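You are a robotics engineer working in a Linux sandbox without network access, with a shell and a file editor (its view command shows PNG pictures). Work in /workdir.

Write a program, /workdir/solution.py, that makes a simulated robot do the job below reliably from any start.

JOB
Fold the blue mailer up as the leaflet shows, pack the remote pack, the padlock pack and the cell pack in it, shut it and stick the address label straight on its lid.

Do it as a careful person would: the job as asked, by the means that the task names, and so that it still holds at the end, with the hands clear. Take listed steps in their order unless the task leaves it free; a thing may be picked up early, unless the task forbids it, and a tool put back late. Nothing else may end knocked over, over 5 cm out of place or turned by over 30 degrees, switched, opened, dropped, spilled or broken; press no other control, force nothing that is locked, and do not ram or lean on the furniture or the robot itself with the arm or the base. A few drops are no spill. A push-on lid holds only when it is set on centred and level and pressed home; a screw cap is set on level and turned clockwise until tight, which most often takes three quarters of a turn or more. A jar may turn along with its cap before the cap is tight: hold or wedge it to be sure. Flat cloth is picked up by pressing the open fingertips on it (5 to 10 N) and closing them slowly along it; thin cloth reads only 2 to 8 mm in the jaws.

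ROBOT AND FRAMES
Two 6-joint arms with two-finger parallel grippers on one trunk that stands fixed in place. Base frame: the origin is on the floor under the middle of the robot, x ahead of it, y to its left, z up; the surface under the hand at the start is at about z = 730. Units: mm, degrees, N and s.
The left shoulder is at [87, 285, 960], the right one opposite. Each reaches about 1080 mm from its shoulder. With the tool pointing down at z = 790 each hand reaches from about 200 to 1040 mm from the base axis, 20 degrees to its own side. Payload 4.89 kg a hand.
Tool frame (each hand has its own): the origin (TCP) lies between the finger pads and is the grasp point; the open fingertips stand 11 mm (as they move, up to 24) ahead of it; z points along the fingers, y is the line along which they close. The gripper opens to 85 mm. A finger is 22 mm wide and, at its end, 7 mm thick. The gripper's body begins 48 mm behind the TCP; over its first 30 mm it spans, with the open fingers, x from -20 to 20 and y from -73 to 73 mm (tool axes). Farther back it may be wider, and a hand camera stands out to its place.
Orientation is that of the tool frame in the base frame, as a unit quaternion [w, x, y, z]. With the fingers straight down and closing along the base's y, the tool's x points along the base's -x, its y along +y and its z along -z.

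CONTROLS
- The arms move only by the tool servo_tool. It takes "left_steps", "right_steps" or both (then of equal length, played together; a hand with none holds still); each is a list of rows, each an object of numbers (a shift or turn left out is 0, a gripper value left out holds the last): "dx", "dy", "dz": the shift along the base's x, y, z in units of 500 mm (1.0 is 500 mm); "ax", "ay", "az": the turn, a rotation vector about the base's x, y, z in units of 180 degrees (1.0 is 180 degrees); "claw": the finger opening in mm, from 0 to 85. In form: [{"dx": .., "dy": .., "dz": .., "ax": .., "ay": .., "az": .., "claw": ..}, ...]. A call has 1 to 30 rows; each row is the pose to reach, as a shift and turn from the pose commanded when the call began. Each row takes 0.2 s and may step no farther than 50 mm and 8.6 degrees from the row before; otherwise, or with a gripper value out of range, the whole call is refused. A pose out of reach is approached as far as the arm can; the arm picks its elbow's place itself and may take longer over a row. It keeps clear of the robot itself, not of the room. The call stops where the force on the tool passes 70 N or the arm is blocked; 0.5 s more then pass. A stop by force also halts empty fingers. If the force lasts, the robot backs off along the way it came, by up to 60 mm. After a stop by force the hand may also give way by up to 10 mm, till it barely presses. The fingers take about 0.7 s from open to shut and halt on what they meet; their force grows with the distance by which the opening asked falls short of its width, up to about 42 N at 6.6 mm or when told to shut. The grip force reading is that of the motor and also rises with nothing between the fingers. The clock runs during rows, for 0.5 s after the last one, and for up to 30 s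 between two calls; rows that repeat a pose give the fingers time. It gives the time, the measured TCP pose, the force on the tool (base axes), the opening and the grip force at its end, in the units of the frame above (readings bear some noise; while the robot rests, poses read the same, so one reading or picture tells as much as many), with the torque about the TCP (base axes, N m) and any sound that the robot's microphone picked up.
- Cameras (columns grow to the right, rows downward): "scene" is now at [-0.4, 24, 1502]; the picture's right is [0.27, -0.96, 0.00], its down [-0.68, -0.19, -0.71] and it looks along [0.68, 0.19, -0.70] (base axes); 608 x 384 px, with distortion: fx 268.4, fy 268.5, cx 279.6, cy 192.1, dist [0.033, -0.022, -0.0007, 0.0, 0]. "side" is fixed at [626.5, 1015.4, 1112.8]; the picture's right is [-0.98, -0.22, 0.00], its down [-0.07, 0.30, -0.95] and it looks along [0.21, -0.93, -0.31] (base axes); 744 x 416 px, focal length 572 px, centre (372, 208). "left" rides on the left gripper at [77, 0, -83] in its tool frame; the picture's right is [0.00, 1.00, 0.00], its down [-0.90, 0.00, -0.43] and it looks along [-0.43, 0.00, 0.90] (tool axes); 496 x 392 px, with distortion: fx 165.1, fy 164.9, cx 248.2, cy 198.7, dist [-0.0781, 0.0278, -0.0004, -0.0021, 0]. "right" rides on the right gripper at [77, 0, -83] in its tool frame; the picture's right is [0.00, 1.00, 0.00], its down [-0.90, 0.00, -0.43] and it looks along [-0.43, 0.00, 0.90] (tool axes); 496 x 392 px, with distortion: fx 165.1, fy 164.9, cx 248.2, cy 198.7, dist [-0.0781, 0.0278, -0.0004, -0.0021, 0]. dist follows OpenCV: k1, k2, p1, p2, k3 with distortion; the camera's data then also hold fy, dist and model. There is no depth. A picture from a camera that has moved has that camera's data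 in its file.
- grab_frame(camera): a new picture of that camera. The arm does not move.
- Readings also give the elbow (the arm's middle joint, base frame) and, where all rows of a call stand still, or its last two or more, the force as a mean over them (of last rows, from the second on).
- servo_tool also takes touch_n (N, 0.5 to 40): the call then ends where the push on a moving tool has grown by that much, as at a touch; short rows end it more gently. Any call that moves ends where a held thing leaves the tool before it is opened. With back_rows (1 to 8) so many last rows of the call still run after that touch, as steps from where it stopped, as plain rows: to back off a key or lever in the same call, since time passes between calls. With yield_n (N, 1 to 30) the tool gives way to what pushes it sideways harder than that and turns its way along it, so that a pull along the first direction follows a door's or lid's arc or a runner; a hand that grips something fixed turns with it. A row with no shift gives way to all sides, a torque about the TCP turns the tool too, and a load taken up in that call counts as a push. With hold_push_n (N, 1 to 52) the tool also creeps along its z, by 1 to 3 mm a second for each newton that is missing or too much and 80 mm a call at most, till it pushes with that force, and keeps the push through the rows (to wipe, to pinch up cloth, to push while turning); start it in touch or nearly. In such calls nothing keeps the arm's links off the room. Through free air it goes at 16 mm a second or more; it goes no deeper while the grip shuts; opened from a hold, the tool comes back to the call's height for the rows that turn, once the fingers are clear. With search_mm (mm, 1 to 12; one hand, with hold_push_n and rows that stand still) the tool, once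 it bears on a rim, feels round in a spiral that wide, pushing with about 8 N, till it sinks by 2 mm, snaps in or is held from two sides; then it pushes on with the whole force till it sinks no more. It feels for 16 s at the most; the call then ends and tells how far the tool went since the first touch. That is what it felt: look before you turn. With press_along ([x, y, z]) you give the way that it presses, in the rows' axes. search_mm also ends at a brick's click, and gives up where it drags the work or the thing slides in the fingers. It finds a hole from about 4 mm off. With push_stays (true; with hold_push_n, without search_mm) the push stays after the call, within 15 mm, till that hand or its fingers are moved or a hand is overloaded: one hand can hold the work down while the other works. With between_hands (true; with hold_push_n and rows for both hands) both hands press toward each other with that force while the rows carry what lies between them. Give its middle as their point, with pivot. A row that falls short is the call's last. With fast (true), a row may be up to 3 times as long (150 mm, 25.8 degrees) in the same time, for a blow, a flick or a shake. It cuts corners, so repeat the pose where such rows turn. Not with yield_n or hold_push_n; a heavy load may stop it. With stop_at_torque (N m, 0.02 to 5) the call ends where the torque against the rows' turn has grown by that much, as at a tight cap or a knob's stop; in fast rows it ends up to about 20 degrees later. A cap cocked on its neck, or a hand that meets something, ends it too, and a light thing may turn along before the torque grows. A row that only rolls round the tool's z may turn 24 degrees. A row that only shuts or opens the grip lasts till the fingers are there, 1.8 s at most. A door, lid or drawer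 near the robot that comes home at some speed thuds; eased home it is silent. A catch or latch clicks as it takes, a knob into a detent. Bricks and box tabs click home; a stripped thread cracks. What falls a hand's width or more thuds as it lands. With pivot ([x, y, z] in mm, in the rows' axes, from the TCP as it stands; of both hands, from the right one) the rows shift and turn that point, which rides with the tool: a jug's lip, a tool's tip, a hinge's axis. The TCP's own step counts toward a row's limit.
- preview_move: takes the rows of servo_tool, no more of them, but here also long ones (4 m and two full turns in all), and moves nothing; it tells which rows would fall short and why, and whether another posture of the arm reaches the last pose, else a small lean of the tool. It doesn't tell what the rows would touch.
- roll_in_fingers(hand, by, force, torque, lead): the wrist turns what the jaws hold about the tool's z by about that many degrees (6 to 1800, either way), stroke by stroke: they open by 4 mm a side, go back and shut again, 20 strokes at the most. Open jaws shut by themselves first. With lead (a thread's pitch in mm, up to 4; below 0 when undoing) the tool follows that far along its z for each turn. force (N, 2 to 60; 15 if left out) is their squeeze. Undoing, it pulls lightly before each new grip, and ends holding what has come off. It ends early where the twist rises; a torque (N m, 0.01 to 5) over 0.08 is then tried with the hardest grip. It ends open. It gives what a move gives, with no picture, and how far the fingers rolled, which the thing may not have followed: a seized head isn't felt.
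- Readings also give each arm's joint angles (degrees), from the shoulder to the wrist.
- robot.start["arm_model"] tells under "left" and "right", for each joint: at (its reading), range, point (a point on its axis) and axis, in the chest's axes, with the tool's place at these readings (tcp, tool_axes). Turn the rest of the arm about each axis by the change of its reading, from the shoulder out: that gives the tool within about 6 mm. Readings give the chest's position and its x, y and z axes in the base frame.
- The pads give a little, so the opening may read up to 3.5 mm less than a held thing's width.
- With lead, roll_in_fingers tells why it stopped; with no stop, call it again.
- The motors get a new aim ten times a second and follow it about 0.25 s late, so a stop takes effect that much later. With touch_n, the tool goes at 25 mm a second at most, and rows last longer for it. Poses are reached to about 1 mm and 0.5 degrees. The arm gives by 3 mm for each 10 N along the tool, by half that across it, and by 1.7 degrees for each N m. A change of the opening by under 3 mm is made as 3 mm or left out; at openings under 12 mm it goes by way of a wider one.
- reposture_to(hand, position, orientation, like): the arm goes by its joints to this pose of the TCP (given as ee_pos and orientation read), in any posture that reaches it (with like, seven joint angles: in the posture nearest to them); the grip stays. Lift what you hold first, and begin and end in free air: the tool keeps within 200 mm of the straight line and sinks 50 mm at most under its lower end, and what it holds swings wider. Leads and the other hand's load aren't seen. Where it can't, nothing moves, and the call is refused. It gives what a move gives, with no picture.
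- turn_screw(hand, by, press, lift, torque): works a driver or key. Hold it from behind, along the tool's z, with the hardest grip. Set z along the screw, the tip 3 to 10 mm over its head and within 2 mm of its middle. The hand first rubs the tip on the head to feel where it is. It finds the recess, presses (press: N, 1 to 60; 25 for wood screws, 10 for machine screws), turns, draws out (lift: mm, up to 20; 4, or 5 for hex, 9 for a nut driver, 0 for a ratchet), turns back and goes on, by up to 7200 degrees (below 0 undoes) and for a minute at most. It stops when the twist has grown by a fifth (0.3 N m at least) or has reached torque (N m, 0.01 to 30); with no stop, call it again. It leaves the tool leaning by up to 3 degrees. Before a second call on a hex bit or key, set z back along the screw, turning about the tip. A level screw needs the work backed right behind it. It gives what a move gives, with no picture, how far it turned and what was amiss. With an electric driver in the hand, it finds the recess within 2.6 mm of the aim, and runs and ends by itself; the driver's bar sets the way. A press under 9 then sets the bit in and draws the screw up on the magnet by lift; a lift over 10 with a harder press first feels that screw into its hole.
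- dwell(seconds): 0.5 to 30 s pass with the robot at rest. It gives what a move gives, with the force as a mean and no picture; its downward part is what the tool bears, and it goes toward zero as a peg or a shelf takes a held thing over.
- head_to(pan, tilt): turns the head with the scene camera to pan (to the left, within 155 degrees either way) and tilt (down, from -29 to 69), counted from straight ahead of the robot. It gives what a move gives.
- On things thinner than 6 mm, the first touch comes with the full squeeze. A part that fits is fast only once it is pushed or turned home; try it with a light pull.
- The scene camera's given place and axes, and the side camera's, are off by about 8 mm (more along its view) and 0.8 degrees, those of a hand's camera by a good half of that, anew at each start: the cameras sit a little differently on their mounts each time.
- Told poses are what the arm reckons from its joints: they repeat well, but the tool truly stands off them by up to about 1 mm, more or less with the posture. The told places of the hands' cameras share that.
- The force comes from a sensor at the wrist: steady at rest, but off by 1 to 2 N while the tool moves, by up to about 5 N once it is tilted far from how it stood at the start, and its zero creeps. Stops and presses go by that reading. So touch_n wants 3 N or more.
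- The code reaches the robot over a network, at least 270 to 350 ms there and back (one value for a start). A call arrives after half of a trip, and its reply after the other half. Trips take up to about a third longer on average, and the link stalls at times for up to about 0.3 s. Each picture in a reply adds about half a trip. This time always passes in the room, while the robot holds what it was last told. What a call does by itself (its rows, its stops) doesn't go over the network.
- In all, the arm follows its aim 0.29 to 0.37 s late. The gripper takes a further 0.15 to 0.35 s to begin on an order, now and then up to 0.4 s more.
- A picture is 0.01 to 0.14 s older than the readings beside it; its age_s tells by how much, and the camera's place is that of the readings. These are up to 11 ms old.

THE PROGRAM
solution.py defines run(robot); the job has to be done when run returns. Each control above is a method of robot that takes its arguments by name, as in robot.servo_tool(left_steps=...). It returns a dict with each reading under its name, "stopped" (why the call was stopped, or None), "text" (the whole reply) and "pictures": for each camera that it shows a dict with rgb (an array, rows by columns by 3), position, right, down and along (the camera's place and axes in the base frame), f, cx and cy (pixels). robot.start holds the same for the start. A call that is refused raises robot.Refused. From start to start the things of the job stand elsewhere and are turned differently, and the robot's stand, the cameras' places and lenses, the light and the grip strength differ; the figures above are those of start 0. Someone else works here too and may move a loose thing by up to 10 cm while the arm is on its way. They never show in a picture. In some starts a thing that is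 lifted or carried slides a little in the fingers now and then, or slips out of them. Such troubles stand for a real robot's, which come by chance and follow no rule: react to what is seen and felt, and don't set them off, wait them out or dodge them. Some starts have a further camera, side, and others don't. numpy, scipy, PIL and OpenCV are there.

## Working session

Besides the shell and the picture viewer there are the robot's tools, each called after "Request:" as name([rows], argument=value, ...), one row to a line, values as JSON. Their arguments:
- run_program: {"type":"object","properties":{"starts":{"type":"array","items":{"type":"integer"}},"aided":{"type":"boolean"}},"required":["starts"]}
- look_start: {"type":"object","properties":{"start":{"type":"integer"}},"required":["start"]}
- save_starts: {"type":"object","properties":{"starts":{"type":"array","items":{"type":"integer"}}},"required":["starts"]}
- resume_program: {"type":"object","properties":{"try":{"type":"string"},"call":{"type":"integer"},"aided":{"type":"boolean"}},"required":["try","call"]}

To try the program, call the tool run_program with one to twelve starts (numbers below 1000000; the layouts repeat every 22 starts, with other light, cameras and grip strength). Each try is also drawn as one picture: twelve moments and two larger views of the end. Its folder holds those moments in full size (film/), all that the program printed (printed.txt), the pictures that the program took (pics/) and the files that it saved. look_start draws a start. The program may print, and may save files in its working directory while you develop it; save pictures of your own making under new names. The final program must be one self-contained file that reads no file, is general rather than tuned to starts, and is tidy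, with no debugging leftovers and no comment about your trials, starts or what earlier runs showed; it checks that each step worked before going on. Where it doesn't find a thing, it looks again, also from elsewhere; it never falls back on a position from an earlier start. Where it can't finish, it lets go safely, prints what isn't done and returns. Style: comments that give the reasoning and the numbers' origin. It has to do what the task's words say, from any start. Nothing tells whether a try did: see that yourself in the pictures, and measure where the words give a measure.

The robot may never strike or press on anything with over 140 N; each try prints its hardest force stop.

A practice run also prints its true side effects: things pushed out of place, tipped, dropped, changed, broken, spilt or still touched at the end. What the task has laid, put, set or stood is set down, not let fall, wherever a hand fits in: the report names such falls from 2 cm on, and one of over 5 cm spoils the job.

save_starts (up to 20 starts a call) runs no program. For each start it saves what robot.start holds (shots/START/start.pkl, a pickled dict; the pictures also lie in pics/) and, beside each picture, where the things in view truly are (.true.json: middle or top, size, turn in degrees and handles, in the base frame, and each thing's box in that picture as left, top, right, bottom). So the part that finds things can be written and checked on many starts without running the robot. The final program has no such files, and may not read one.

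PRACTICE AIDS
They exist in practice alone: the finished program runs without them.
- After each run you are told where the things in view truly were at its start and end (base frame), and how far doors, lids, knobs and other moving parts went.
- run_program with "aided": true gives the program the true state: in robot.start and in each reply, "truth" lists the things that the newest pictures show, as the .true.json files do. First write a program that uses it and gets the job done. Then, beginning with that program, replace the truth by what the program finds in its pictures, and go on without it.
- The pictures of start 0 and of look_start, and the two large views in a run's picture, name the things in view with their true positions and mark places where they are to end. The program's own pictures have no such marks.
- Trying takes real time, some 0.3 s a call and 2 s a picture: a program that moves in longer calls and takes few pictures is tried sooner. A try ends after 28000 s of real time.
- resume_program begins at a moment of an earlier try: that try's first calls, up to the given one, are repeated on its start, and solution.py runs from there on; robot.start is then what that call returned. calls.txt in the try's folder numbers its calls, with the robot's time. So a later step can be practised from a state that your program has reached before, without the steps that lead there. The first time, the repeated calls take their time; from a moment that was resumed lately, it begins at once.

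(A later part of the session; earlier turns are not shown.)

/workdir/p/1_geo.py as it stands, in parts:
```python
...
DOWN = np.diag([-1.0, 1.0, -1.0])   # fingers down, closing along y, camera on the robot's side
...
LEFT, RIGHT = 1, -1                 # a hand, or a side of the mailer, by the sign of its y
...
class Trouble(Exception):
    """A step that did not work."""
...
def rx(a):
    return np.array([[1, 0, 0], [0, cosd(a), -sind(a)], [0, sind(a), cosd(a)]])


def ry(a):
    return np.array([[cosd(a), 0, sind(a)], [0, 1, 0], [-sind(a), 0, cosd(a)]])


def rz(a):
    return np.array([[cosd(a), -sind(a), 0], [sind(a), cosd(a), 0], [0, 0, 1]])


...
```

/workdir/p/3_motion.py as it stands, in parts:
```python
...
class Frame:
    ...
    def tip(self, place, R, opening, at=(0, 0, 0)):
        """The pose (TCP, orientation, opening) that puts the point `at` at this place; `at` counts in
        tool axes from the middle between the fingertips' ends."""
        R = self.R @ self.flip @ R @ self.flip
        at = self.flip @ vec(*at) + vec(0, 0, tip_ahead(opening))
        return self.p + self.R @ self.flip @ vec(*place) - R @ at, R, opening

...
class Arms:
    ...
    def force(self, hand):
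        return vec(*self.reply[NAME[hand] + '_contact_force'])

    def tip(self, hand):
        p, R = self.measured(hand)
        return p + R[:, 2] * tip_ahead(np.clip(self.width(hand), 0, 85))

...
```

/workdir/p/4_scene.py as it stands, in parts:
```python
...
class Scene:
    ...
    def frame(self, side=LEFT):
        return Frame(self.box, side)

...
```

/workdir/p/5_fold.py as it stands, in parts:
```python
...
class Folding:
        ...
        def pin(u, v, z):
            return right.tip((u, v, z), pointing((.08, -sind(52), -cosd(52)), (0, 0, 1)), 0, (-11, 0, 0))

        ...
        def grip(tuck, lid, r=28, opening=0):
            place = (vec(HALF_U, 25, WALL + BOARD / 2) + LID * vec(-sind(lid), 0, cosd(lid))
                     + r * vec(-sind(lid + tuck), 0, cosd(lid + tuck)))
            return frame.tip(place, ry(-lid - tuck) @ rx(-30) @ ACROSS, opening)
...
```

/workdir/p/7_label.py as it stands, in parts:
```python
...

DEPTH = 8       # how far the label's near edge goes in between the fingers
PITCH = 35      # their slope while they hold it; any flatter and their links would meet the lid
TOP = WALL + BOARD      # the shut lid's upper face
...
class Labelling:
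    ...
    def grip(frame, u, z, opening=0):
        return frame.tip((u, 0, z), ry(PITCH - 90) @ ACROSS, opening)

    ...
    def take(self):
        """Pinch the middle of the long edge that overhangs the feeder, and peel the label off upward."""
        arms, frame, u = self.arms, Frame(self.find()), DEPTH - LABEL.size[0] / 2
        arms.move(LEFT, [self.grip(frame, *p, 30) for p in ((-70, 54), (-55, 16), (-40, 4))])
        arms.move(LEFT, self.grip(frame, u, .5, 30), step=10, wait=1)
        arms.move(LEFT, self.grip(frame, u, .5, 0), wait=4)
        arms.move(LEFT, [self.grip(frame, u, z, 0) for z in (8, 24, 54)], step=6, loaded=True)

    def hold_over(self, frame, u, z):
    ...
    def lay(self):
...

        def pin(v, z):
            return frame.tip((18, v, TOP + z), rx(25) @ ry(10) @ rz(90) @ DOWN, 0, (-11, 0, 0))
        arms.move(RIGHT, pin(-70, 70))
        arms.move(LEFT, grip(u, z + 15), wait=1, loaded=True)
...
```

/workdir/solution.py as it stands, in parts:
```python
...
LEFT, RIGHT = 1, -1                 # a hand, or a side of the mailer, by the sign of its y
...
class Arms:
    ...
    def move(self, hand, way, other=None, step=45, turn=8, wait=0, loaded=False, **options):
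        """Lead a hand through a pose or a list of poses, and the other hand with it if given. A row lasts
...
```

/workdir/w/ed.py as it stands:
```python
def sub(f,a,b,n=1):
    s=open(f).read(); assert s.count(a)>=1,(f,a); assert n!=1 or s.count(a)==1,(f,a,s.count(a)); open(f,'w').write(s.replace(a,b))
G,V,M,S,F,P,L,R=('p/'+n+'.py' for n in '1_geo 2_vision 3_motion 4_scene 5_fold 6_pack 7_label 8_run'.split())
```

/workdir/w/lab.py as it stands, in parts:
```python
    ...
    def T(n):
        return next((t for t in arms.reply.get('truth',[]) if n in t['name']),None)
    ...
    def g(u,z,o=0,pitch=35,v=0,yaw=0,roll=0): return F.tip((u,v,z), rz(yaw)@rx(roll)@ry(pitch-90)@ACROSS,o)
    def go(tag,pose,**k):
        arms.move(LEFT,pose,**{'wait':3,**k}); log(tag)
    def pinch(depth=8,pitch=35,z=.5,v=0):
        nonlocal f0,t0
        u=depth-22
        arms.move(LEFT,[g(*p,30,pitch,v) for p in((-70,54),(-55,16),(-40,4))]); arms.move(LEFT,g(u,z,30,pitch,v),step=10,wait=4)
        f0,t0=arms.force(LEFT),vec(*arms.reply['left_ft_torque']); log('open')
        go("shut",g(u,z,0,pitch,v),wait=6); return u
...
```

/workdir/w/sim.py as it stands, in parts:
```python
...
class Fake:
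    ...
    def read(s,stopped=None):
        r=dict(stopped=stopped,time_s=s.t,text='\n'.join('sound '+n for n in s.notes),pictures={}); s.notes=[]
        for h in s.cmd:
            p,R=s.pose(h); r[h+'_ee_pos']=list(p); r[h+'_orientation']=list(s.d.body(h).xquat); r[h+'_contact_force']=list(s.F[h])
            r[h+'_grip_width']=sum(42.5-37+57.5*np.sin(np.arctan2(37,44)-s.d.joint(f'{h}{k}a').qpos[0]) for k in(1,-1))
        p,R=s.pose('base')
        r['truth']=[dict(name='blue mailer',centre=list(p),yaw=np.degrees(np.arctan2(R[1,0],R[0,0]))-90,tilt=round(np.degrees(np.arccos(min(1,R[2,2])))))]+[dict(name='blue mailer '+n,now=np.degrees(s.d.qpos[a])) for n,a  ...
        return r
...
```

Request:
run_program(starts=[29,28,33], aided=true)

```text
start 29: the program ran to its end; ended at 41 s after 22 calls; force stops 0; side effects: order label is still touched; picture: runs/043_start29/film.png
truly, at the start (base frame, mm): blue mailer middle [721.0, 291.0, 731.0], turned -92.0 degrees; remote pack middle [668.0, -15.0, 739.0], turned -164.0 degrees; blue mailer inside top [725.0, 291.0, 733.0], turned -92.0 degrees; padlock pack middle [784.0, -17.0, 738.0], turned 52.0 degrees; cell pack middle [911.0, 76.0, 738.0], turned -170.0 degrees; address label middle [931.0, 506.0, 806.0], turned -110.0 degrees; green lead middle [727.0, -120.0, 734.0]; blue mailer left front ear middle [643.0, 407.0, 731.0], turned to -0.0 degrees (shut 90.0, open 0.0); blue mailer right inner wall middle [713.0, 97.0, 731.0], turned to -0.0 degrees (shut 90.0, open 0.0); blue mailer front wall middle [638.0, 294.0, 731.0], turned to 0.0 degrees (shut 90.0, open 0.0); black lead middle [727.0, -225.0, 734.0]; blue mailer right wall top middle [714.0, 131.0, 731.0], turned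 to -0.0 degrees (shut 90.0, open 0.0); blue mailer right front ear middle [635.0, 182.0, 731.0], turned to -0.0 degrees (shut 90.0, open 0.0); green plug middle [828.0, -94.0, 737.0], turned -90.0 degrees; blue mailer left outer wall middle [725.0, 416.0, 731.0], turned to -0.0 degrees (shut 90.0, open 0.0); blue mailer right outer wall middle [716.0, 166.0, 731.0], turned to -0.0 degrees (shut 90.0, open 0.0)
truly, at the end (base frame, mm): blue mailer middle [721.0, 291.0, 731.0], turned -92.0 degrees; remote pack middle [668.0, -15.0, 739.0], turned -164.0 degrees; blue mailer inside top [725.0, 291.0, 733.0], turned -92.0 degrees; padlock pack middle [784.0, -17.0, 738.0], turned 52.0 degrees; cell pack middle [911.0, 76.0, 738.0], turned -170.0 degrees; address label middle [938.0, 503.0, 806.0], turned -109.0 degrees; label feeder middle [995.0, 483.0, 767.0], turned -109.0 degrees; blue mailer left lid wing middle [889.0, 389.0, 731.0], turned to 0.0 degrees (shut 90.0, open 0.0); blue mailer left back ear middle [806.0, 400.0, 731.0], turned to 0.0 degrees (shut 90.0, open 0.0); blue mailer left inner wall middle [728.0, 484.0, 731.0], turned to -0.0 degrees (shut 90.0, open 0.0); blue mailer left wall top middle [727.0, 451.0, 731.0], turned to -0.0 degrees (shut 90.0, open 0.0); blue mailer left outer wall middle [725.0, 416.0, 731.0], turned to -0.0 degrees (shut 90.0, open 0.0); blue mailer lid middle [885.0, 284.0, 731.0], turned to -0.0 degrees (shut 90.0, open 0.0); blue mailer tuck flap middle [963.0, 281.0, 731.0], turned to -0.0 degrees (shut 90.0, open 0.0); blue mailer back wall middle [804.0, 288.0, 731.0], turned to -0.0 degrees (shut 90.0, open 0.0); blue mailer left front ear middle [643.0, 407.0, 731.0], turned to -0.0 degrees (shut 90.0, open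 0.0)
truly, parts that move: blue mailer left front ear turns from 90 (shut) to 0 (open) degrees: -0 at the start, -0 to -0 on the way, -0 at the end; blue mailer right inner wall turns from 90 (shut) to 0 (open) degrees: -0 at the start, -0 to -0 on the way, -0 at the end; blue mailer front wall turns from 90 (shut) to 0 (open) degrees: 0 at the start, 0 to 0 on the way, 0 at the end; blue mailer right wall top turns from 90 (shut) to 0 (open) degrees: -0 at the start, -0 to -0 on the way, -0 at the end; blue mailer right front ear turns from 90 (shut) to 0 (open) degrees: -0 at the start, -0 to -0 on the way, -0 at the end; blue mailer left outer wall turns from 90 (shut) to 0 (open) degrees: -0 at the start, -0 to -0 on the way, -0 at the end; blue mailer right outer wall turns from 90 (shut) to 0 (open) degrees: -0 at the start, -0 to -0 on the way, -0 at the end; blue mailer left wall top turns from 90 (shut) to 0 (open) degrees: -0 at the start, -0 to -0 on the way, -0 at the end

start 28: the program ran to its end; ended at 17 s after 9 calls; force stops 0; side effects: order label is still touched; picture: runs/043_start28/film.png
truly, at the start (base frame, mm): blue mailer middle [719.0, 258.0, 731.0], turned -72.0 degrees; remote pack middle [674.0, -10.0, 739.0], turned 82.0 degrees; blue mailer inside top [722.0, 259.0, 733.0], turned -72.0 degrees; padlock pack middle [832.0, -5.0, 738.0], turned 17.0 degrees; cell pack middle [907.0, 72.0, 738.0], turned -165.0 degrees; address label middle [929.0, 530.0, 806.0], turned -122.0 degrees; blue mailer left front ear middle [606.0, 340.0, 731.0], turned to -0.0 degrees (shut 90.0, open 0.0); blue mailer left wall top middle [670.0, 410.0, 731.0], turned to -0.0 degrees (shut 90.0, open 0.0); blue mailer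 left inner wall middle [659.0, 443.0, 731.0], turned to -0.0 degrees (shut 90.0, open 0.0); blue mailer left outer wall middle [680.0, 377.0, 731.0], turned to -0.0 degrees (shut 90.0, open 0.0); blue mailer front wall middle [640.0, 233.0, 731.0], turned to 0.0 degrees (shut 90.0, open 0.0); blue mailer left back ear middle [762.0, 390.0, 731.0], turned to 0.0 degrees (shut 90.0, open 0.0); green lead middle [727.0, -120.0, 734.0]; black lead middle [727.0, -225.0, 734.0]; blue mailer back wall middle [798.0, 284.0, 731.0], turned to -0.0 degrees (shut 90.0, open 0.0); blue mailer right front ear middle [675.0, 126.0, 731.0], turned to -0.0 degrees (shut 90.0, open 0.0)
truly, at the end (base frame, mm): blue mailer middle [719.0, 258.0, 731.0], turned -72.0 degrees; remote pack middle [674.0, -10.0, 739.0], turned 82.0 degrees; blue mailer inside top [722.0, 259.0, 733.0], turned -72.0 degrees; padlock pack middle [832.0, -5.0, 738.0], turned 17.0 degrees; cell pack middle [907.0, 72.0, 738.0], turned -165.0 degrees; address label middle [931.0, 530.0, 810.0], turned -122.0 degrees; label feeder middle [981.0, 498.0, 767.0], turned -122.0 degrees; blue mailer left lid wing middle [843.0, 408.0, 731.0], turned to 0.0 degrees (shut 90.0, open 0.0); blue mailer left back ear middle [762.0, 390.0, 731.0], turned to 0.0 degrees (shut 90.0, open 0.0); blue mailer tuck flap middle [949.0, 332.0, 731.0], turned to -0.0 degrees (shut 90.0, open 0.0); blue mailer lid middle [875.0, 308.0, 731.0], turned to -0.0 degrees (shut 90.0, open 0.0); blue mailer left inner wall middle [659.0, 443.0, 731.0], turned to -0.0 degrees (shut 90.0, open 0.0); blue mailer left wall top middle [670.0, 410.0, 731.0], turned to -0.0 degrees (shut 90.0, open 0.0); blue mailer left outer wall middle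 [680.0, 377.0, 731.0], turned to -0.0 degrees (shut 90.0, open 0.0); blue mailer back wall middle [798.0, 284.0, 731.0], turned to -0.0 degrees (shut 90.0, open 0.0); blue mailer right lid wing middle [907.0, 208.0, 731.0], turned to 0.0 degrees (shut 90.0, open 0.0)
truly, parts that move: blue mailer left front ear turns from 90 (shut) to 0 (open) degrees: -0 at the start, -0 to -0 on the way, -0 at the end; blue mailer left wall top turns from 90 (shut) to 0 (open) degrees: -0 at the start, -0 to -0 on the way, -0 at the end; blue mailer left inner wall turns from 90 (shut) to 0 (open) degrees: -0 at the start, -0 to -0 on the way, -0 at the end; blue mailer left outer wall turns from 90 (shut) to 0 (open) degrees: -0 at the start, -0 to -0 on the way, -0 at the end; blue mailer front wall turns from 90 (shut) to 0 (open) degrees: 0 at the start, 0 to 0 on the way, 0 at the end; blue mailer left back ear turns from 90 (shut) to 0 (open) degrees: 0 at the start, 0 to 0 on the way, 0 at the end; blue mailer back wall turns from 90 (shut) to 0 (open) degrees: -0 at the start, -0 to -0 on the way, -0 at the end; blue mailer right front ear turns from 90 (shut) to 0 (open) degrees: -0 at the start, -0 to -0 on the way, -0 at the end

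start 33: the program ran to its end; ended at 33 s after 18 calls; force stops 0; side effects: order label is still touched; picture: runs/043_start33/film.png
truly, at the start (base frame, mm): blue mailer middle [698.0, 237.0, 731.0], turned -77.0 degrees; remote pack middle [667.0, -30.0, 739.0], turned -154.0 degrees; blue mailer inside top [702.0, 238.0, 733.0], turned -77.0 degrees; padlock pack middle [791.0, -17.0, 738.0], turned 23.0 degrees; cell pack middle [919.0, 64.0, 738.0], turned 59.0 degrees; address label middle [901.0, 533.0, 806.0], turned -105.0 degrees; blue mailer left inner wall middle [656.0, 426.0, 731.0], turned to -0.0 degrees (shut 90.0, open 0.0); blue mailer left wall top middle [664.0, 393.0, 731.0], turned to -0.0 degrees (shut 90.0, open 0.0); blue mailer left outer wall middle [671.0, 359.0, 731.0], turned to -0.0 degrees (shut 90.0, open 0.0); blue mailer left front ear middle [594.0, 329.0, 731.0], turned to -0.0 degrees (shut 90.0, open 0.0); blue mailer left back ear middle [753.0, 365.0, 731.0], turned to 0.0 degrees (shut 90.0, open 0.0); green lead middle [727.0, -120.0, 734.0]; black lead middle [727.0, -225.0, 734.0]; blue mailer left lid wing middle [836.0, 375.0, 731.0], turned to 0.0 degrees (shut 90.0, open 0.0); blue mailer right front ear middle [643.0, 110.0, 731.0], turned to -0.0 degrees (shut 90.0, open 0.0); blue mailer right inner wall middle [740.0, 48.0, 731.0], turned to -0.0 degrees (shut 90.0, open 0.0)
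truly, at the end (base frame, mm): blue mailer middle [698.0, 237.0, 731.0], turned -77.0 degrees; remote pack middle [667.0, -30.0, 739.0], turned -154.0 degrees; blue mailer inside top [702.0, 238.0, 733.0], turned -77.0 degrees; padlock pack middle [791.0, -17.0, 738.0], turned 23.0 degrees; cell pack middle [919.0, 64.0, 738.0], turned 59.0 degrees; address label middle [908.0, 531.0, 825.0], turned -105.0 degrees; label feeder middle [960.0, 517.0, 777.0], turned -105.0 degrees; blue mailer left lid wing middle [836.0, 375.0, 731.0], turned to 0.0 degrees (shut 90.0, open 0.0); blue mailer left back ear middle [753.0, 365.0, 731.0], turned to 0.0 degrees (shut 90.0, open 0.0); blue mailer left inner wall middle [656.0, 426.0, 731.0], turned to -0.0 degrees (shut 90.0, open 0.0); blue mailer left wall top middle [664.0, 393.0, 731.0], turned to -0.0 degrees (shut 90.0, open 0.0); blue mailer tuck flap middle [935.0, 290.0, 731.0], turned to -0.0 degrees (shut 90.0, open 0.0); blue mailer lid middle [859.0, 273.0, 731.0], turned to -0.0 degrees (shut 90.0, open 0.0); blue mailer left outer wall middle [671.0, 359.0, 731.0], turned to -0.0 degrees (shut 90.0, open 0.0); blue mailer back wall middle [780.0, 255.0, 731.0], turned to -0.0 degrees (shut 90.0, open 0.0); blue mailer left front ear middle [594.0, 329.0, 731.0], turned to -0.0 degrees (shut 90.0, open 0.0)
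truly, parts that move: blue mailer left inner wall turns from 90 (shut) to 0 (open) degrees: -0 at the start, -0 to -0 on the way, -0 at the end; blue mailer left wall top turns from 90 (shut) to 0 (open) degrees: -0 at the start, -0 to -0 on the way, -0 at the end; blue mailer left outer wall turns from 90 (shut) to 0 (open) degrees: -0 at the start, -0 to -0 on the way, -0 at the end; blue mailer left front ear turns from 90 (shut) to 0 (open) degrees: -0 at the start, -0 to -0 on the way, -0 at the end; blue mailer left back ear turns from 90 (shut) to 0 (open) degrees: 0 at the start, 0 to 0 on the way, 0 at the end; blue mailer left lid wing turns from 90 (shut) to 0 (open) degrees: 0 at the start, 0 to 0 on the way, 0 at the end; blue mailer right front ear turns from 90 (shut) to 0 (open) degrees: -0 at the start, -0 to -0 on the way, -0 at the end; blue mailer right inner wall turns from 90 (shut) to 0 (open) degrees: -0 at the start, -0 to -0 on the way, -0 at the end
```

```bash
cd /workdir; for s in 29 28 33; do tail -n +3 runs/043_start$s/log.txt; echo; done
```

```text
open tip[-11.5 0.3 0.4] w30.4 F[0. 0. 0.] M[0. 0. 0.] lab[0. 0. 0.] y0 t0 feed[60. 1. -39.] y0 t0
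shut tip[-12.6 -0.1 -2.2] w5.6 F[-5.1 -1.3 0.3] M[0.06 0.01 0.07] lab[0. 0. 1.] y0 t1 feed[60. 1. -38.] y0 t1
roll3 tip[-12.1 0.6 -1.1] w6.0 F[-3.8 0.4 0.2] M[-0.4 -0.05 0.03] lab[1. 0. 2.] y0 t1 feed[62. 0. -37.] y0 t1
roll6 tip[-12.9 0.5 -1.7] w6.8 F[-5.1 1. 0.1] M[-0.51 -0.09 0.09] lab[0. 0. 1.] y0 t1 feed[60. 1. -38.] y0 t1
roll9 tip[-13.1 0.7 -1.5] w8.0 F[-6.2 2. 0.5] M[-0.57 -0.01 0.09] lab[0. 0. 1.] y0 t1 feed[60. 1. -38.] y0 t1
roll12 tip[-13.4 0.8 -0.9] w8.8 F[-6. 2. 0.7] M[-0.65 -0.01 0.07] lab[1. 0. 1.] y0 t1 feed[62. 0. -38.] y0 t1
roll16 tip[-13.3 0.8 -0.6] w10.0 F[-6.4 3.1 0.7] M[-0.67 0.01 -0.05] lab[1. 0. 1.] y0 t1 feed[62. 0. -38.] y0 t1
roll20 tip[-13.7 1. 0.4] w11.6 F[-7.6 2.7 0.7] M[-0.62 0.04 -0.03] lab[1. 0. 2.] y0 t1 feed[62. 0. -37.] y0 t1
roll10 tip[-14.3 1.9 0.2] w7.2 F[-8.1 2. -2. ] M[-0.36 0.12 0.35] lab[2. 1. 2.] y0 t1 feed[61. 1. -37.] y0 t1
roll0 tip[-14.5 1.8 0.5] w3.2 F[-9.6 0.4 -1.1] M[0.11 0.18 0.1 ] lab[2. 1. 2.] y0 t1 feed[62. 1. -37.] y0 t1
roll-5 tip[-14.4 0.5 0.5] w4.4 F[-10.3 -0.8 -1.2] M[0.52 0.12 0.08] lab[2. 1. 2.] y0 t1 feed[63. 0. -37.] y0 t1
roll-10 tip[-14. 0.4 1.3] w6.0 F[-11.5 -4.1 -0.5] M[0.66 0.06 0.03] lab[3. 0. 3.] y0 t1 feed[63. 0. -37.] y0 t1
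roll-15 tip[-14.4 0.2 1.4] w8.0 F[-10.8 -3. -0.5] M[0.66 0.07 -0.02] lab[3. 0. 2.] y0 t1 feed[63. 0. -37.] y0 t1
roll-20 tip[-15. 1.2 1.5] w0.0 F[-11.5 -1.6 2.1] M[0.06 0.2 0.12] lab[8. -0. 0.] y1 t0 feed[68. 0. -39.] y1 t0

open tip[-11.1 28. 0.3] w30.1 F[0. 0. 0.] M[0. 0. 0.] lab[0. 0. 0.] y0 t0 feed[61. 0. -39.] y0 t0
shut tip[-11.1 28.2 3.1] w3.7 F[0.8 -0.6 5.2] M[-0.04 -0.1 -0.07] lab[2. 1. 4.] y0 t11 feed[61. 0. -39.] y0 t0

open tip[-11.2 -0.4 -0.1] w30.4 F[0. 0. 0.] M[0. 0. 0.] lab[0. 0. 0.] y0 t0 feed[61. 1. -39.] y0 t0
shut tip[-11.3 -0.2 -0.2] w4.8 F[-1.7 0.1 0.6] M[-0.13 -0.09 -0.12] lab[2. 1. 2.] y0 t1 feed[62. 0. -37.] y0 t1
yaw3 tip[-11.2 -0.2 1. ] w4.8 F[-1.1 0.2 -4.6] M[0.11 -0. -0.24] lab[3. 1. 3.] y0 t2 feed[62. 0. -37.] y0 t2
yaw6 tip[-12.3 0.3 0.7] w4.8 F[-4.7 0.1 -3.5] M[0.23 -0.03 -0.23] lab[2. 1. 3.] y0 t2 feed[62. 0. -37.] y0 t2
yaw10 tip[-12.7 0.4 1.5] w4.3 F[-6.5 0. -2. ] M[0.17 0.06 -0.4 ] lab[3. -0. 4.] y0 t2 feed[63. 0. -36.] y0 t2
yaw15 tip[-13.3 -0.8 1. ] w4.3 F[-6.1 -2.5 -1.5] M[0.16 0.23 -0.36] lab[3. -1. 3.] y1 t2 feed[63. -1. -37.] y1 t2
yaw5 tip[-12.3 -0.7 1.6] w4.1 F[-4.9 -4.6 -2.7] M[0.26 0.05 0.15] lab[3. -1. 4.] y1 t2 feed[63. 0. -37.] y1 t2
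yaw-5 tip[-13.4 1.1 0.6] w3.6 F[-6.4 0.2 -3.2] M[-0.06 0.04 0.34] lab[3. 1. 3.] y0 t1 feed[63. 1. -37.] y0 t1
yaw-10 tip[-13.5 2.3 0.9] w3.2 F[-7.4 2.7 -3.5] M[-0.18 -0.01 0.39] lab[5. 2. 3.] y-1 t2 feed[64. 2. -37.] y-1 t2
yaw0 tip[-13.8 1.4 1.3] w2.4 F[-7.3 3.4 -2.9] M[0.02 0.05 -0.19] lab[4. 1. 3.] y0 t2 feed[64. 2. -37.] y0 t2
fast tip[-9.5 -0.3 20.9] w2.0 F[5.2 -0.3 -11.1] M[-0.04 0.06 -0.04] lab[7. -0. 19.] y0 t10 feed[61. -0. -29.] y0 t10
```

```bash
cd /workdir; cat > w/xl.py <<'E'
def EXP(pinch,go,g,T,arms,log):
    c=T('address label')['centre']
    def free(): return abs(T('address label')['tilt']-T('feeder')['tilt'])>4
    dep,sg=(11,1) if abs(c[1]-506)<2 else (11,-1) if abs(c[1]-530)<2 else (7,1)
    u=pinch(dep,v=4*sg); v=4
    while not free() and v<40:
        arms.move(LEFT,g(u,.5,20,v=v*sg),wait=3); v+=4
        arms.move(LEFT,g(u,.5,20,v=v*sg),wait=1)
        go(f'v{v*sg}',g(u,.5,0,v=v*sg),wait=5)
    for z in (8,24,54): go(f'z{z}',g(u,z,v=v*sg),step=6)
    go('side',g(u-100,70,v=-150))
    go('side',g(u-100,70,v=-50,yaw=20))
E
cat p/[1-7]*.py w/lab.py w/xl.py > solution.py
```

```text
(no output)
```

Request:
run_program(starts=[29,28,33], aided=true)

```text
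start 29: the program ran to its end; ended at 73 s after 32 calls; force stops 0; side effects: order label is still touched; picture: runs/044_start29/film.png
truly, at the start (base frame, mm): blue mailer middle [721.0, 291.0, 731.0], turned -92.0 degrees; remote pack middle [668.0, -15.0, 739.0], turned -164.0 degrees; blue mailer inside top [725.0, 291.0, 733.0], turned -92.0 degrees; padlock pack middle [784.0, -17.0, 738.0], turned 52.0 degrees; cell pack middle [911.0, 76.0, 738.0], turned -170.0 degrees; address label middle [931.0, 506.0, 806.0], turned -110.0 degrees; green lead middle [727.0, -120.0, 734.0]; blue mailer left front ear middle [643.0, 407.0, 731.0], turned to -0.0 degrees (shut 90.0, open 0.0); blue mailer right inner wall middle [713.0, 97.0, 731.0], turned to -0.0 degrees (shut 90.0, open 0.0); blue mailer front wall middle [638.0, 294.0, 731.0], turned to 0.0 degrees (shut 90.0, open 0.0); black lead middle [727.0, -225.0, 734.0]; blue mailer right wall top middle [714.0, 131.0, 731.0], turned to -0.0 degrees (shut 90.0, open 0.0); blue mailer right front ear middle [635.0, 182.0, 731.0], turned to -0.0 degrees (shut 90.0, open 0.0); green plug middle [828.0, -94.0, 737.0], turned -90.0 degrees; blue mailer left outer wall middle [725.0, 416.0, 731.0], turned to -0.0 degrees (shut 90.0, open 0.0); blue mailer right outer wall middle [716.0, 166.0, 731.0], turned to -0.0 degrees (shut 90.0, open 0.0)
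truly, at the end (base frame, mm): blue mailer middle [721.0, 291.0, 731.0], turned -92.0 degrees; remote pack middle [668.0, -15.0, 739.0], turned -164.0 degrees; blue mailer inside top [725.0, 291.0, 733.0], turned -92.0 degrees; padlock pack middle [784.0, -17.0, 738.0], turned 52.0 degrees; cell pack middle [911.0, 76.0, 738.0], turned -170.0 degrees; address label middle [818.0, 470.0, 865.0], turned -94.0 degrees; blue mailer left inner wall middle [728.0, 484.0, 731.0], turned to -0.0 degrees (shut 90.0, open 0.0); blue mailer left wall top middle [727.0, 451.0, 731.0], turned to -0.0 degrees (shut 90.0, open 0.0); blue mailer left back ear middle [806.0, 400.0, 731.0], turned to 0.0 degrees (shut 90.0, open 0.0); blue mailer left outer wall middle [725.0, 416.0, 731.0], turned to -0.0 degrees (shut 90.0, open 0.0); blue mailer left lid wing middle [889.0, 389.0, 731.0], turned to 0.0 degrees (shut 90.0, open 0.0); blue mailer left front ear middle [643.0, 407.0, 731.0], turned to -0.0 degrees (shut 90.0, open 0.0); label feeder middle [988.0, 486.0, 767.0], turned -110.0 degrees; blue mailer back wall middle [804.0, 288.0, 731.0], turned to -0.0 degrees (shut 90.0, open 0.0); blue mailer lid middle [885.0, 284.0, 731.0], turned to -0.0 degrees (shut 90.0, open 0.0); blue mailer front wall middle [638.0, 294.0, 731.0], turned to 0.0 degrees (shut 90.0, open 0.0)
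truly, parts that move: blue mailer left front ear turns from 90 (shut) to 0 (open) degrees: -0 at the start, -0 to -0 on the way, -0 at the end; blue mailer right inner wall turns from 90 (shut) to 0 (open) degrees: -0 at the start, -0 to -0 on the way, -0 at the end; blue mailer front wall turns from 90 (shut) to 0 (open) degrees: 0 at the start, 0 to 0 on the way, 0 at the end; blue mailer right wall top turns from 90 (shut) to 0 (open) degrees: -0 at the start, -0 to -0 on the way, -0 at the end; blue mailer right front ear turns from 90 (shut) to 0 (open) degrees: -0 at the start, -0 to -0 on the way, -0 at the end; blue mailer left outer wall turns from 90 (shut) to 0 (open) degrees: -0 at the start, -0 to -0 on the way, -0 at the end; blue mailer right outer wall turns from 90 (shut) to 0 (open) degrees: -0 at the start, -0 to -0 on the way, -0 at the end; blue mailer left wall top turns from 90 (shut) to 0 (open) degrees: -0 at the start, -0 to -0 on the way, -0 at the end

start 28: the program ran to its end; ended at 73 s after 32 calls; force stops 0; side effects: order label is still touched; picture: runs/044_start28/film.png
truly, at the start (base frame, mm): blue mailer middle [719.0, 258.0, 731.0], turned -72.0 degrees; remote pack middle [674.0, -10.0, 739.0], turned 82.0 degrees; blue mailer inside top [722.0, 259.0, 733.0], turned -72.0 degrees; padlock pack middle [832.0, -5.0, 738.0], turned 17.0 degrees; cell pack middle [907.0, 72.0, 738.0], turned -165.0 degrees; address label middle [929.0, 530.0, 806.0], turned -122.0 degrees; blue mailer left front ear middle [606.0, 340.0, 731.0], turned to -0.0 degrees (shut 90.0, open 0.0); blue mailer left wall top middle [670.0, 410.0, 731.0], turned to -0.0 degrees (shut 90.0, open 0.0); blue mailer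 left inner wall middle [659.0, 443.0, 731.0], turned to -0.0 degrees (shut 90.0, open 0.0); blue mailer left outer wall middle [680.0, 377.0, 731.0], turned to -0.0 degrees (shut 90.0, open 0.0); blue mailer front wall middle [640.0, 233.0, 731.0], turned to 0.0 degrees (shut 90.0, open 0.0); blue mailer left back ear middle [762.0, 390.0, 731.0], turned to 0.0 degrees (shut 90.0, open 0.0); green lead middle [727.0, -120.0, 734.0]; black lead middle [727.0, -225.0, 734.0]; blue mailer back wall middle [798.0, 284.0, 731.0], turned to -0.0 degrees (shut 90.0, open 0.0); blue mailer right front ear middle [675.0, 126.0, 731.0], turned to -0.0 degrees (shut 90.0, open 0.0)
truly, at the end (base frame, mm): blue mailer middle [719.0, 258.0, 731.0], turned -72.0 degrees; remote pack middle [674.0, -10.0, 739.0], turned 82.0 degrees; blue mailer inside top [722.0, 259.0, 733.0], turned -72.0 degrees; padlock pack middle [832.0, -5.0, 738.0], turned 17.0 degrees; cell pack middle [907.0, 72.0, 738.0], turned -165.0 degrees; address label middle [823.0, 571.0, 865.0], turned -97.0 degrees; blue mailer left lid wing middle [843.0, 408.0, 731.0], turned to 0.0 degrees (shut 90.0, open 0.0); blue mailer left back ear middle [762.0, 390.0, 731.0], turned to 0.0 degrees (shut 90.0, open 0.0); blue mailer left inner wall middle [659.0, 443.0, 731.0], turned to -0.0 degrees (shut 90.0, open 0.0); label feeder middle [981.0, 498.0, 767.0], turned -122.0 degrees; blue mailer left wall top middle [670.0, 410.0, 731.0], turned to -0.0 degrees (shut 90.0, open 0.0); blue mailer left outer wall middle [680.0, 377.0, 731.0], turned to -0.0 degrees (shut 90.0, open 0.0); blue mailer lid middle [875.0, 308.0, 731.0], turned to -0.0 degrees (shut 90.0, open 0.0); blue mailer back wall middle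 [798.0, 284.0, 731.0], turned to -0.0 degrees (shut 90.0, open 0.0); blue mailer tuck flap middle [949.0, 332.0, 731.0], turned to -0.0 degrees (shut 90.0, open 0.0); blue mailer left front ear middle [606.0, 340.0, 731.0], turned to -0.0 degrees (shut 90.0, open 0.0)
truly, parts that move: blue mailer left front ear turns from 90 (shut) to 0 (open) degrees: -0 at the start, -0 to -0 on the way, -0 at the end; blue mailer left wall top turns from 90 (shut) to 0 (open) degrees: -0 at the start, -0 to -0 on the way, -0 at the end; blue mailer left inner wall turns from 90 (shut) to 0 (open) degrees: -0 at the start, -0 to -0 on the way, -0 at the end; blue mailer left outer wall turns from 90 (shut) to 0 (open) degrees: -0 at the start, -0 to -0 on the way, -0 at the end; blue mailer front wall turns from 90 (shut) to 0 (open) degrees: 0 at the start, 0 to 0 on the way, 0 at the end; blue mailer left back ear turns from 90 (shut) to 0 (open) degrees: 0 at the start, 0 to 0 on the way, 0 at the end; blue mailer back wall turns from 90 (shut) to 0 (open) degrees: -0 at the start, -0 to -0 on the way, -0 at the end; blue mailer right front ear turns from 90 (shut) to 0 (open) degrees: -0 at the start, -0 to -0 on the way, -0 at the end

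start 33: the program ran to its end; ended at 77 s after 35 calls; force stops 0; side effects: order label is still touched; picture: runs/044_start33/film.png
truly, at the start (base frame, mm): blue mailer middle [698.0, 237.0, 731.0], turned -77.0 degrees; remote pack middle [667.0, -30.0, 739.0], turned -154.0 degrees; blue mailer inside top [702.0, 238.0, 733.0], turned -77.0 degrees; padlock pack middle [791.0, -17.0, 738.0], turned 23.0 degrees; cell pack middle [919.0, 64.0, 738.0], turned 59.0 degrees; address label middle [901.0, 533.0, 806.0], turned -105.0 degrees; blue mailer left inner wall middle [656.0, 426.0, 731.0], turned to -0.0 degrees (shut 90.0, open 0.0); blue mailer left wall top middle [664.0, 393.0, 731.0], turned to -0.0 degrees (shut 90.0, open 0.0); blue mailer left outer wall middle [671.0, 359.0, 731.0], turned to -0.0 degrees (shut 90.0, open 0.0); blue mailer left front ear middle [594.0, 329.0, 731.0], turned to -0.0 degrees (shut 90.0, open 0.0); blue mailer left back ear middle [753.0, 365.0, 731.0], turned to 0.0 degrees (shut 90.0, open 0.0); green lead middle [727.0, -120.0, 734.0]; black lead middle [727.0, -225.0, 734.0]; blue mailer left lid wing middle [836.0, 375.0, 731.0], turned to 0.0 degrees (shut 90.0, open 0.0); blue mailer right front ear middle [643.0, 110.0, 731.0], turned to -0.0 degrees (shut 90.0, open 0.0); blue mailer right inner wall middle [740.0, 48.0, 731.0], turned to -0.0 degrees (shut 90.0, open 0.0)
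truly, at the end (base frame, mm): blue mailer middle [698.0, 237.0, 731.0], turned -77.0 degrees; remote pack middle [667.0, -30.0, 739.0], turned -154.0 degrees; blue mailer inside top [702.0, 238.0, 733.0], turned -77.0 degrees; padlock pack middle [791.0, -17.0, 738.0], turned 23.0 degrees; cell pack middle [919.0, 64.0, 738.0], turned 59.0 degrees; address label middle [792.0, 485.0, 863.0], turned -88.0 degrees; blue mailer left inner wall middle [656.0, 426.0, 731.0], turned to -0.0 degrees (shut 90.0, open 0.0); blue mailer left back ear middle [753.0, 365.0, 731.0], turned to 0.0 degrees (shut 90.0, open 0.0); blue mailer left wall top middle [664.0, 393.0, 731.0], turned to -0.0 degrees (shut 90.0, open 0.0); blue mailer left lid wing middle [836.0, 375.0, 731.0], turned to 0.0 degrees (shut 90.0, open 0.0); blue mailer left outer wall middle [671.0, 359.0, 731.0], turned to -0.0 degrees (shut 90.0, open 0.0); label feeder middle [961.0, 518.0, 767.0], turned -105.0 degrees; blue mailer left front ear middle [594.0, 329.0, 731.0], turned to -0.0 degrees (shut 90.0, open 0.0); blue mailer back wall middle [780.0, 255.0, 731.0], turned to -0.0 degrees (shut 90.0, open 0.0); blue mailer lid middle [859.0, 273.0, 731.0], turned to -0.0 degrees (shut 90.0, open 0.0); blue mailer tuck flap middle [935.0, 290.0, 731.0], turned to -0.0 degrees (shut 90.0, open 0.0)
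truly, parts that move: blue mailer left inner wall turns from 90 (shut) to 0 (open) degrees: -0 at the start, -0 to -0 on the way, -0 at the end; blue mailer left wall top turns from 90 (shut) to 0 (open) degrees: -0 at the start, -0 to -0 on the way, -0 at the end; blue mailer left outer wall turns from 90 (shut) to 0 (open) degrees: -0 at the start, -0 to -0 on the way, -0 at the end; blue mailer left front ear turns from 90 (shut) to 0 (open) degrees: -0 at the start, -0 to -0 on the way, -0 at the end; blue mailer left back ear turns from 90 (shut) to 0 (open) degrees: 0 at the start, 0 to 0 on the way, 0 at the end; blue mailer left lid wing turns from 90 (shut) to 0 (open) degrees: 0 at the start, 0 to 0 on the way, 0 at the end; blue mailer right front ear turns from 90 (shut) to 0 (open) degrees: -0 at the start, -0 to -0 on the way, -0 at the end; blue mailer right inner wall turns from 90 (shut) to 0 (open) degrees: -0 at the start, -0 to -0 on the way, -0 at the end
```

```bash
cd /workdir; for s in 29 28 33; do tail -n +3 runs/044_start$s/log.txt; echo; done
```

```text
open tip[-12. 4. 0.4] w30.4 F[0. 0. 0.] M[0. 0. 0.] lab[0. 0. 0.] y0 t0 feed[60. 1. -39.] y0 t0
shut tip[-13. 3.7 -2.5] w5.2 F[-5.7 -1.1 -0.1] M[0.03 -0.03 -0.01] lab[0. 0. 1.] y0 t1 feed[60. 1. -38.] y0 t0
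v8 tip[-13.5 8. -1.8] w4.8 F[-6.3 -2.9 0.1] M[0.09 0.08 0.11] lab[0. 0. 1.] y0 t1 feed[60. 1. -38.] y0 t1
v12 tip[-12.8 12.3 -1.8] w5.2 F[-5. -1.6 -0.3] M[0.04 0.03 0.07] lab[1. 0. 1.] y0 t1 feed[61. 1. -38.] y0 t1
v16 tip[-12.8 15.9 -1.7] w5.2 F[-5. -1.5 0.3] M[0.08 0.05 0.07] lab[1. 0. 1.] y0 t1 feed[61. 1. -38.] y0 t1
v20 tip[-12.9 20.4 -1.4] w5.2 F[-4.8 -2.1 -0.8] M[0.09 -0.05 0.1 ] lab[1. 0. 1.] y0 t1 feed[61. 1. -38.] y0 t1
v24 tip[-13.4 24.3 -2.2] w5.2 F[-6.6 -2.5 0.1] M[0.07 0.02 0.03] lab[1. 0. 1.] y0 t1 feed[61. 1. -38.] y0 t1
v28 tip[-11.7 28.3 2.6] w3.6 F[-1.7 -1.4 2.6] M[-0.01 -0.18 -0.06] lab[3. 2. 11.] y2 t20 feed[60. 1. -39.] y0 t0
z8 tip[-11.1 28.3 8.3] w2.4 F[2.4 -0.3 1.5] M[0.01 -0.14 -0.01] lab[3. 1. 9.] y2 t19 feed[60. 1. -39.] y0 t0
z24 tip[-10.7 28.5 23.8] w0.4 F[0.4 -0.6 -1.3] M[0.05 -0.09 0.04] lab[-1. 1. 14.] y-3 t35 feed[60. 1. -39.] y0 t0
z54 tip[-10.8 28.4 53.7] w0.4 F[0.7 -0.6 -0.7] M[0.05 0.01 0.04] lab[-3. 1. 43.] y-4 t36 feed[60. 1. -39.] y0 t0
side tip[-111.4 -150. 70. ] w0.4 F[0. 0. 0.3] M[0.01 0.06 -0.02] lab[-103. -177. 59.] y-5 t36 feed[60. 1. -39.] y0 t0
side tip[-110.9 -49.4 70. ] w0.4 F[0.2 0.5 0.6] M[-0.08 0.08 -0.08] lab[-94. -72. 59.] y16 t36 feed[60. 1. -39.] y0 t0

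open tip[-11.3 -4.1 0.2] w30.1 F[0. 0. 0.] M[0. 0. 0.] lab[0. 0. 0.] y0 t0 feed[61. 0. -39.] y0 t0
shut tip[-12.3 -4. -2.1] w5.3 F[-3. 0.3 0.5] M[-0.08 0.01 -0.05] lab[1. 1. 1.] y0 t1 feed[61. 0. -38.] y0 t1
v-8 tip[-12.8 -7.6 -1.7] w4.7 F[-4.6 0.3 1. ] M[-0.1 0.07 -0.19] lab[1. 1. 1.] y0 t1 feed[61. 0. -38.] y0 t1
v-12 tip[-12.9 -11.9 -1.7] w4.7 F[-4.6 0.3 0.3] M[-0.1 0.02 -0.16] lab[1. 1. 1.] y0 t1 feed[61. 0. -38.] y0 t1
v-16 tip[-13.3 -16.1 -2.1] w4.7 F[-4.9 -0.2 1. ] M[-0.09 0.12 -0.01] lab[1. 1. 1.] y0 t1 feed[61. 0. -38.] y0 t1
v-20 tip[-13.1 -20. -1.7] w4.7 F[-4.4 -1.2 0.8] M[-0.09 0.09 -0.05] lab[1. 1. 1.] y0 t1 feed[61. 0. -38.] y0 t1
v-24 tip[-12.8 -23.8 -1.8] w4.7 F[-4.7 0. 1.1] M[-0.12 0.11 -0.06] lab[1. 1. 1.] y0 t1 feed[61. 0. -38.] y0 t1
v-28 tip[-11.6 -27.5 3.3] w3.1 F[-0.8 0.2 4.3] M[-0.08 -0.08 -0.07] lab[2. 0. 3.] y1 t9 feed[61. 0. -39.] y0 t0
z8 tip[-10.7 -27.8 8.9] w1.9 F[1.4 0.6 3.1] M[-0.07 -0.09 -0.04] lab[2. 0. 6.] y2 t18 feed[61. 0. -39.] y0 t0
z24 tip[-10.9 -28.2 24. ] w0.3 F[0.6 0.3 0.6] M[-0.02 0.13 -0.02] lab[-2. -1. 14.] y5 t35 feed[61. 0. -39.] y0 t0
z54 tip[-11. -28.1 54.1] w0.3 F[0.2 0.5 0.4] M[-0.05 0.08 -0.04] lab[-2. -0. 43.] y5 t35 feed[61. 0. -39.] y0 t0
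side tip[-111.2 -150.2 70.5] w0.3 F[0.5 0.8 0.6] M[-0.07 0.12 -0.08] lab[-102. -123. 59.] y5 t36 feed[61. 0. -39.] y0 t0
side tip[-111.2 -50.2 70.1] w0.3 F[1. 1. -0.2] M[-0.27 0.01 -0.1 ] lab[-112. -21. 59.] y25 t35 feed[61. 0. -39.] y0 t0

open tip[-15.6 4.1 0.6] w30.4 F[0. 0. 0.] M[0. 0. 0.] lab[0. 0. 0.] y0 t0 feed[61. 1. -39.] y0 t0
shut tip[-16.7 3.8 -2.5] w2.8 F[-4.8 -1.7 0.1] M[0.13 0.08 0.11] lab[0. 0. 0.] y0 t0 feed[61. 1. -38.] y0 t0
v8 tip[-17.3 8.5 -2. ] w2.4 F[-4.8 -1.6 0.4] M[0.06 0.12 0.14] lab[0. 0. 0.] y0 t0 feed[61. 1. -38.] y0 t0
v12 tip[-16.9 11.6 -1.8] w2.8 F[-4.7 -1.9 -0.1] M[0.08 0.06 0.14] lab[1. 0. 0.] y0 t0 feed[61. 1. -38.] y0 t0
v16 tip[-17.6 15.6 -1.7] w2.0 F[-6.9 -3.4 -0.2] M[0.11 0.07 0.18] lab[1. 0. 0.] y0 t0 feed[61. 1. -38.] y0 t0
v20 tip[-17.3 20.1 -2.1] w2.4 F[-7.1 -1.8 -0.3] M[0.06 0.01 0.18] lab[1. 0. 0.] y0 t0 feed[62. 1. -38.] y0 t0
v24 tip[-17.6 24. -2.1] w2.0 F[-5. -2. 0.3] M[0.15 0.12 0.25] lab[1. 0. 0.] y0 t0 feed[61. 1. -38.] y0 t0
v28 tip[-17.7 28.4 -2.2] w2.0 F[-4.6 -1.2 0. ] M[0.14 0.09 0.3 ] lab[1. 0. 0.] y0 t0 feed[62. 1. -39.] y0 t0
v32 tip[-16.1 32.2 1.5] w1.5 F[0.2 0.3 2. ] M[-0.04 -0.12 0. ] lab[3. 1. 4.] y1 t8 feed[62. 1. -39.] y0 t0
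z8 tip[-15.9 32. 8.2] w1.3 F[1.2 -0.7 1.3] M[0.03 -0.06 0.06] lab[2. 1. 5.] y1 t15 feed[62. 1. -39.] y0 t0
z24 tip[-15.7 32.3 24.2] w0.4 F[0.2 -0.8 -0.1] M[0.07 0.02 0.1 ] lab[-1. 1. 13.] y-1 t35 feed[62. 1. -39.] y0 t0
z54 tip[-15.7 31.8 54.6] w0.4 F[0.5 -0.5 -0.4] M[0.04 -0.02 0.05] lab[-3. 0. 41.] y-4 t36 feed[62. 1. -39.] y0 t0
side tip[-115.4 -149.7 70.1] w0.4 F[0.9 0.1 0.2] M[-0.02 0.11 -0.01] lab[-103. -181. 57.] y-4 t36 feed[62. 1. -39.] y0 t0
side tip[-115.3 -49.7 70.5] w0.4 F[-0. -0.2 1.4] M[-0.14 0.11 0.06] lab[-93. -75. 57.] y17 t36 feed[62. 1. -39.] y0 t0
```

```bash
cd /workdir
python - <<'E'
exec(open('w/ed.py').read())
sub(L,"DEPTH = 8       # how far the label's near edge goes in between the fingers\n",
"DEPTH = 10      # how far the label's near edge goes in between the fingers\nCORNER = 36     # how far left of its middle they hold it: it peels only from an end, and a finger is 22 mm wide\n")
sub(L,"frame.tip((u, 0, z), ry(PITCH - 90)","frame.tip((u, CORNER, z), ry(PITCH - 90)")
sub(L,'''        """Pinch the middle of the long edge that overhangs the feeder, and peel the label off upward."""''',
'''        """Pinch a corner of the edge that overhangs the feeder, and peel the label off upward."""''')
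sub(L,'''        arms.move(LEFT, self.grip(frame, u, .5, 30), step=10, wait=1)
        arms.move(LEFT, self.grip(frame, u, .5, 0), wait=4)
        arms.move(LEFT, [self.grip(frame, u, z, 0) for z in (8, 24, 54)], step=6, loaded=True)
''','''        arms.move(LEFT, self.grip(frame, u, .5, 30), step=10, wait=3)
        unloaded = arms.force(LEFT)[2]
        arms.move(LEFT, self.grip(frame, u, .5), wait=5)
        arms.move(LEFT, self.grip(frame, u, 9), step=4, wait=3, loaded=True)
        if arms.force(LEFT)[2] < unloaded - 5:      # half of the feeder's weight is about 11 N
            arms.move(LEFT, self.grip(frame, u, .5), step=3, wait=1)
            raise Trouble('the label clings to its feeder')
        arms.move(LEFT, self.grip(frame, u, 54), step=6, loaded=True)
''')
sub(L,'''        def pin(v, z):
            return frame.tip((18, v, TOP + z), rx(25) @ ry(10) @ rz(90) @ DOWN, 0, (-11, 0, 0))
        arms.move(RIGHT, pin(-70, 70))''','''        def pin(v, z):      # nearly in line with the left fingers, so that their pull doesn't turn the label
            return frame.tip((18, CORNER + v, TOP + z), rx(25) @ ry(10) @ rz(90) @ DOWN, 0, (-11, 0, 0))
        arms.move(RIGHT, pin(-90, 70))''')
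E
w/build dev "CHEAT=0;UPTO=99;RESUME=('/workdir/runs/038_start29/state10.pk',10)"
```

```text
(no output)
```

Request:
resume_program(try="038_start29", call=377, aided=true)

```text
start 29: the program ran to its end; ended at 887 s after 58 calls; force stops 0; side effects: none; picture: runs/045_start29/film.png
truly, at the start (base frame, mm): blue mailer middle [721.0, 291.0, 731.0], turned -92.0 degrees; remote pack middle [668.0, -15.0, 739.0], turned -164.0 degrees; blue mailer inside top [725.0, 291.0, 733.0], turned -92.0 degrees; padlock pack middle [784.0, -17.0, 738.0], turned 52.0 degrees; cell pack middle [911.0, 76.0, 738.0], turned -170.0 degrees; address label middle [931.0, 506.0, 806.0], turned -110.0 degrees; green lead middle [727.0, -120.0, 734.0]; blue mailer left front ear middle [643.0, 407.0, 731.0], turned to -0.0 degrees (shut 90.0, open 0.0); blue mailer right inner wall middle [713.0, 97.0, 731.0], turned to -0.0 degrees (shut 90.0, open 0.0); blue mailer front wall middle [638.0, 294.0, 731.0], turned to 0.0 degrees (shut 90.0, open 0.0); black lead middle [727.0, -225.0, 734.0]; blue mailer right wall top middle [714.0, 131.0, 731.0], turned to -0.0 degrees (shut 90.0, open 0.0); blue mailer right front ear middle [635.0, 182.0, 731.0], turned to -0.0 degrees (shut 90.0, open 0.0); green plug middle [828.0, -94.0, 737.0], turned -90.0 degrees; blue mailer left outer wall middle [725.0, 416.0, 731.0], turned to -0.0 degrees (shut 90.0, open 0.0); blue mailer right outer wall middle [716.0, 166.0, 731.0], turned to -0.0 degrees (shut 90.0, open 0.0)
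truly, at the end (base frame, mm): blue mailer middle [686.0, 218.0, 731.0], turned -90.0 degrees; remote pack middle [693.0, 265.0, 742.0], turned -91.0 degrees; blue mailer inside top [690.0, 218.0, 733.0], turned -90.0 degrees; padlock pack middle [693.0, 165.0, 741.0], turned 92.0 degrees; cell pack middle [692.0, 214.0, 741.0], turned -91.0 degrees; address label middle [689.0, 219.0, 794.0], turned -91.0 degrees; blue mailer left wall top middle [686.0, 308.0, 794.0], turned to 91.1 degrees (shut 90.0, open 0.0); blue mailer left front ear middle [657.0, 308.0, 762.0], turned to 89.4 degrees (shut 90.0, open 0.0); blue mailer left outer wall middle [686.0, 311.0, 763.0], turned to 89.6 degrees (shut 90.0, open 0.0); blue mailer left lid wing middle [688.0, 299.0, 769.0], turned to 91.4 degrees (shut 90.0, open 0.0); blue mailer left inner wall middle [686.0, 304.0, 764.0], turned to 88.2 degrees (shut 90.0, open 0.0); blue mailer left back ear middle [715.0, 308.0, 761.0], turned to 89.5 degrees (shut 90.0, open 0.0); white lead middle [726.0, -330.0, 734.0]; blue mailer lid middle [686.0, 218.0, 792.0], turned to 91.5 degrees (shut 90.0, open 0.0); blue mailer front wall middle [634.0, 218.0, 763.0], turned to 89.3 degrees (shut 90.0, open 0.0); blue mailer tuck flap middle [637.0, 218.0, 762.0], turned to 88.1 degrees (shut 90.0, open 0.0)
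truly, parts that move: blue mailer left front ear turns from 90 (shut) to 0 (open) degrees: -0 at the start, -0 to 171 on the way, 89.4 at the end; blue mailer right inner wall turns from 90 (shut) to 0 (open) degrees: -0 at the start, -0 to 99.5 on the way, 89.6 at the end; blue mailer front wall turns from 90 (shut) to 0 (open) degrees: 0 at the start, 0 to 95.5 on the way, 89.3 at the end; blue mailer right wall top turns from 90 (shut) to 0 (open) degrees: -0 at the start, -0 to 99 on the way, 89.8 at the end; blue mailer right front ear turns from 90 (shut) to 0 (open) degrees: -0 at the start, -0 to 172 on the way, 89.4 at the end; blue mailer left outer wall turns from 90 (shut) to 0 (open) degrees: -0 at the start, -0 to 90.4 on the way, 89.6 at the end; blue mailer right outer wall turns from 90 (shut) to 0 (open) degrees: -0 at the start, -1 to 90.4 on the way, 89.6 at the end; blue mailer left wall top turns from 90 (shut) to 0 (open) degrees: -0 at the start, -0 to 99.2 on the way, 91.1 at the end
The label lies 3 mm from the middle of the lid, turned by -1 degrees.
The mailer is folded, packed, shut and labelled.
```

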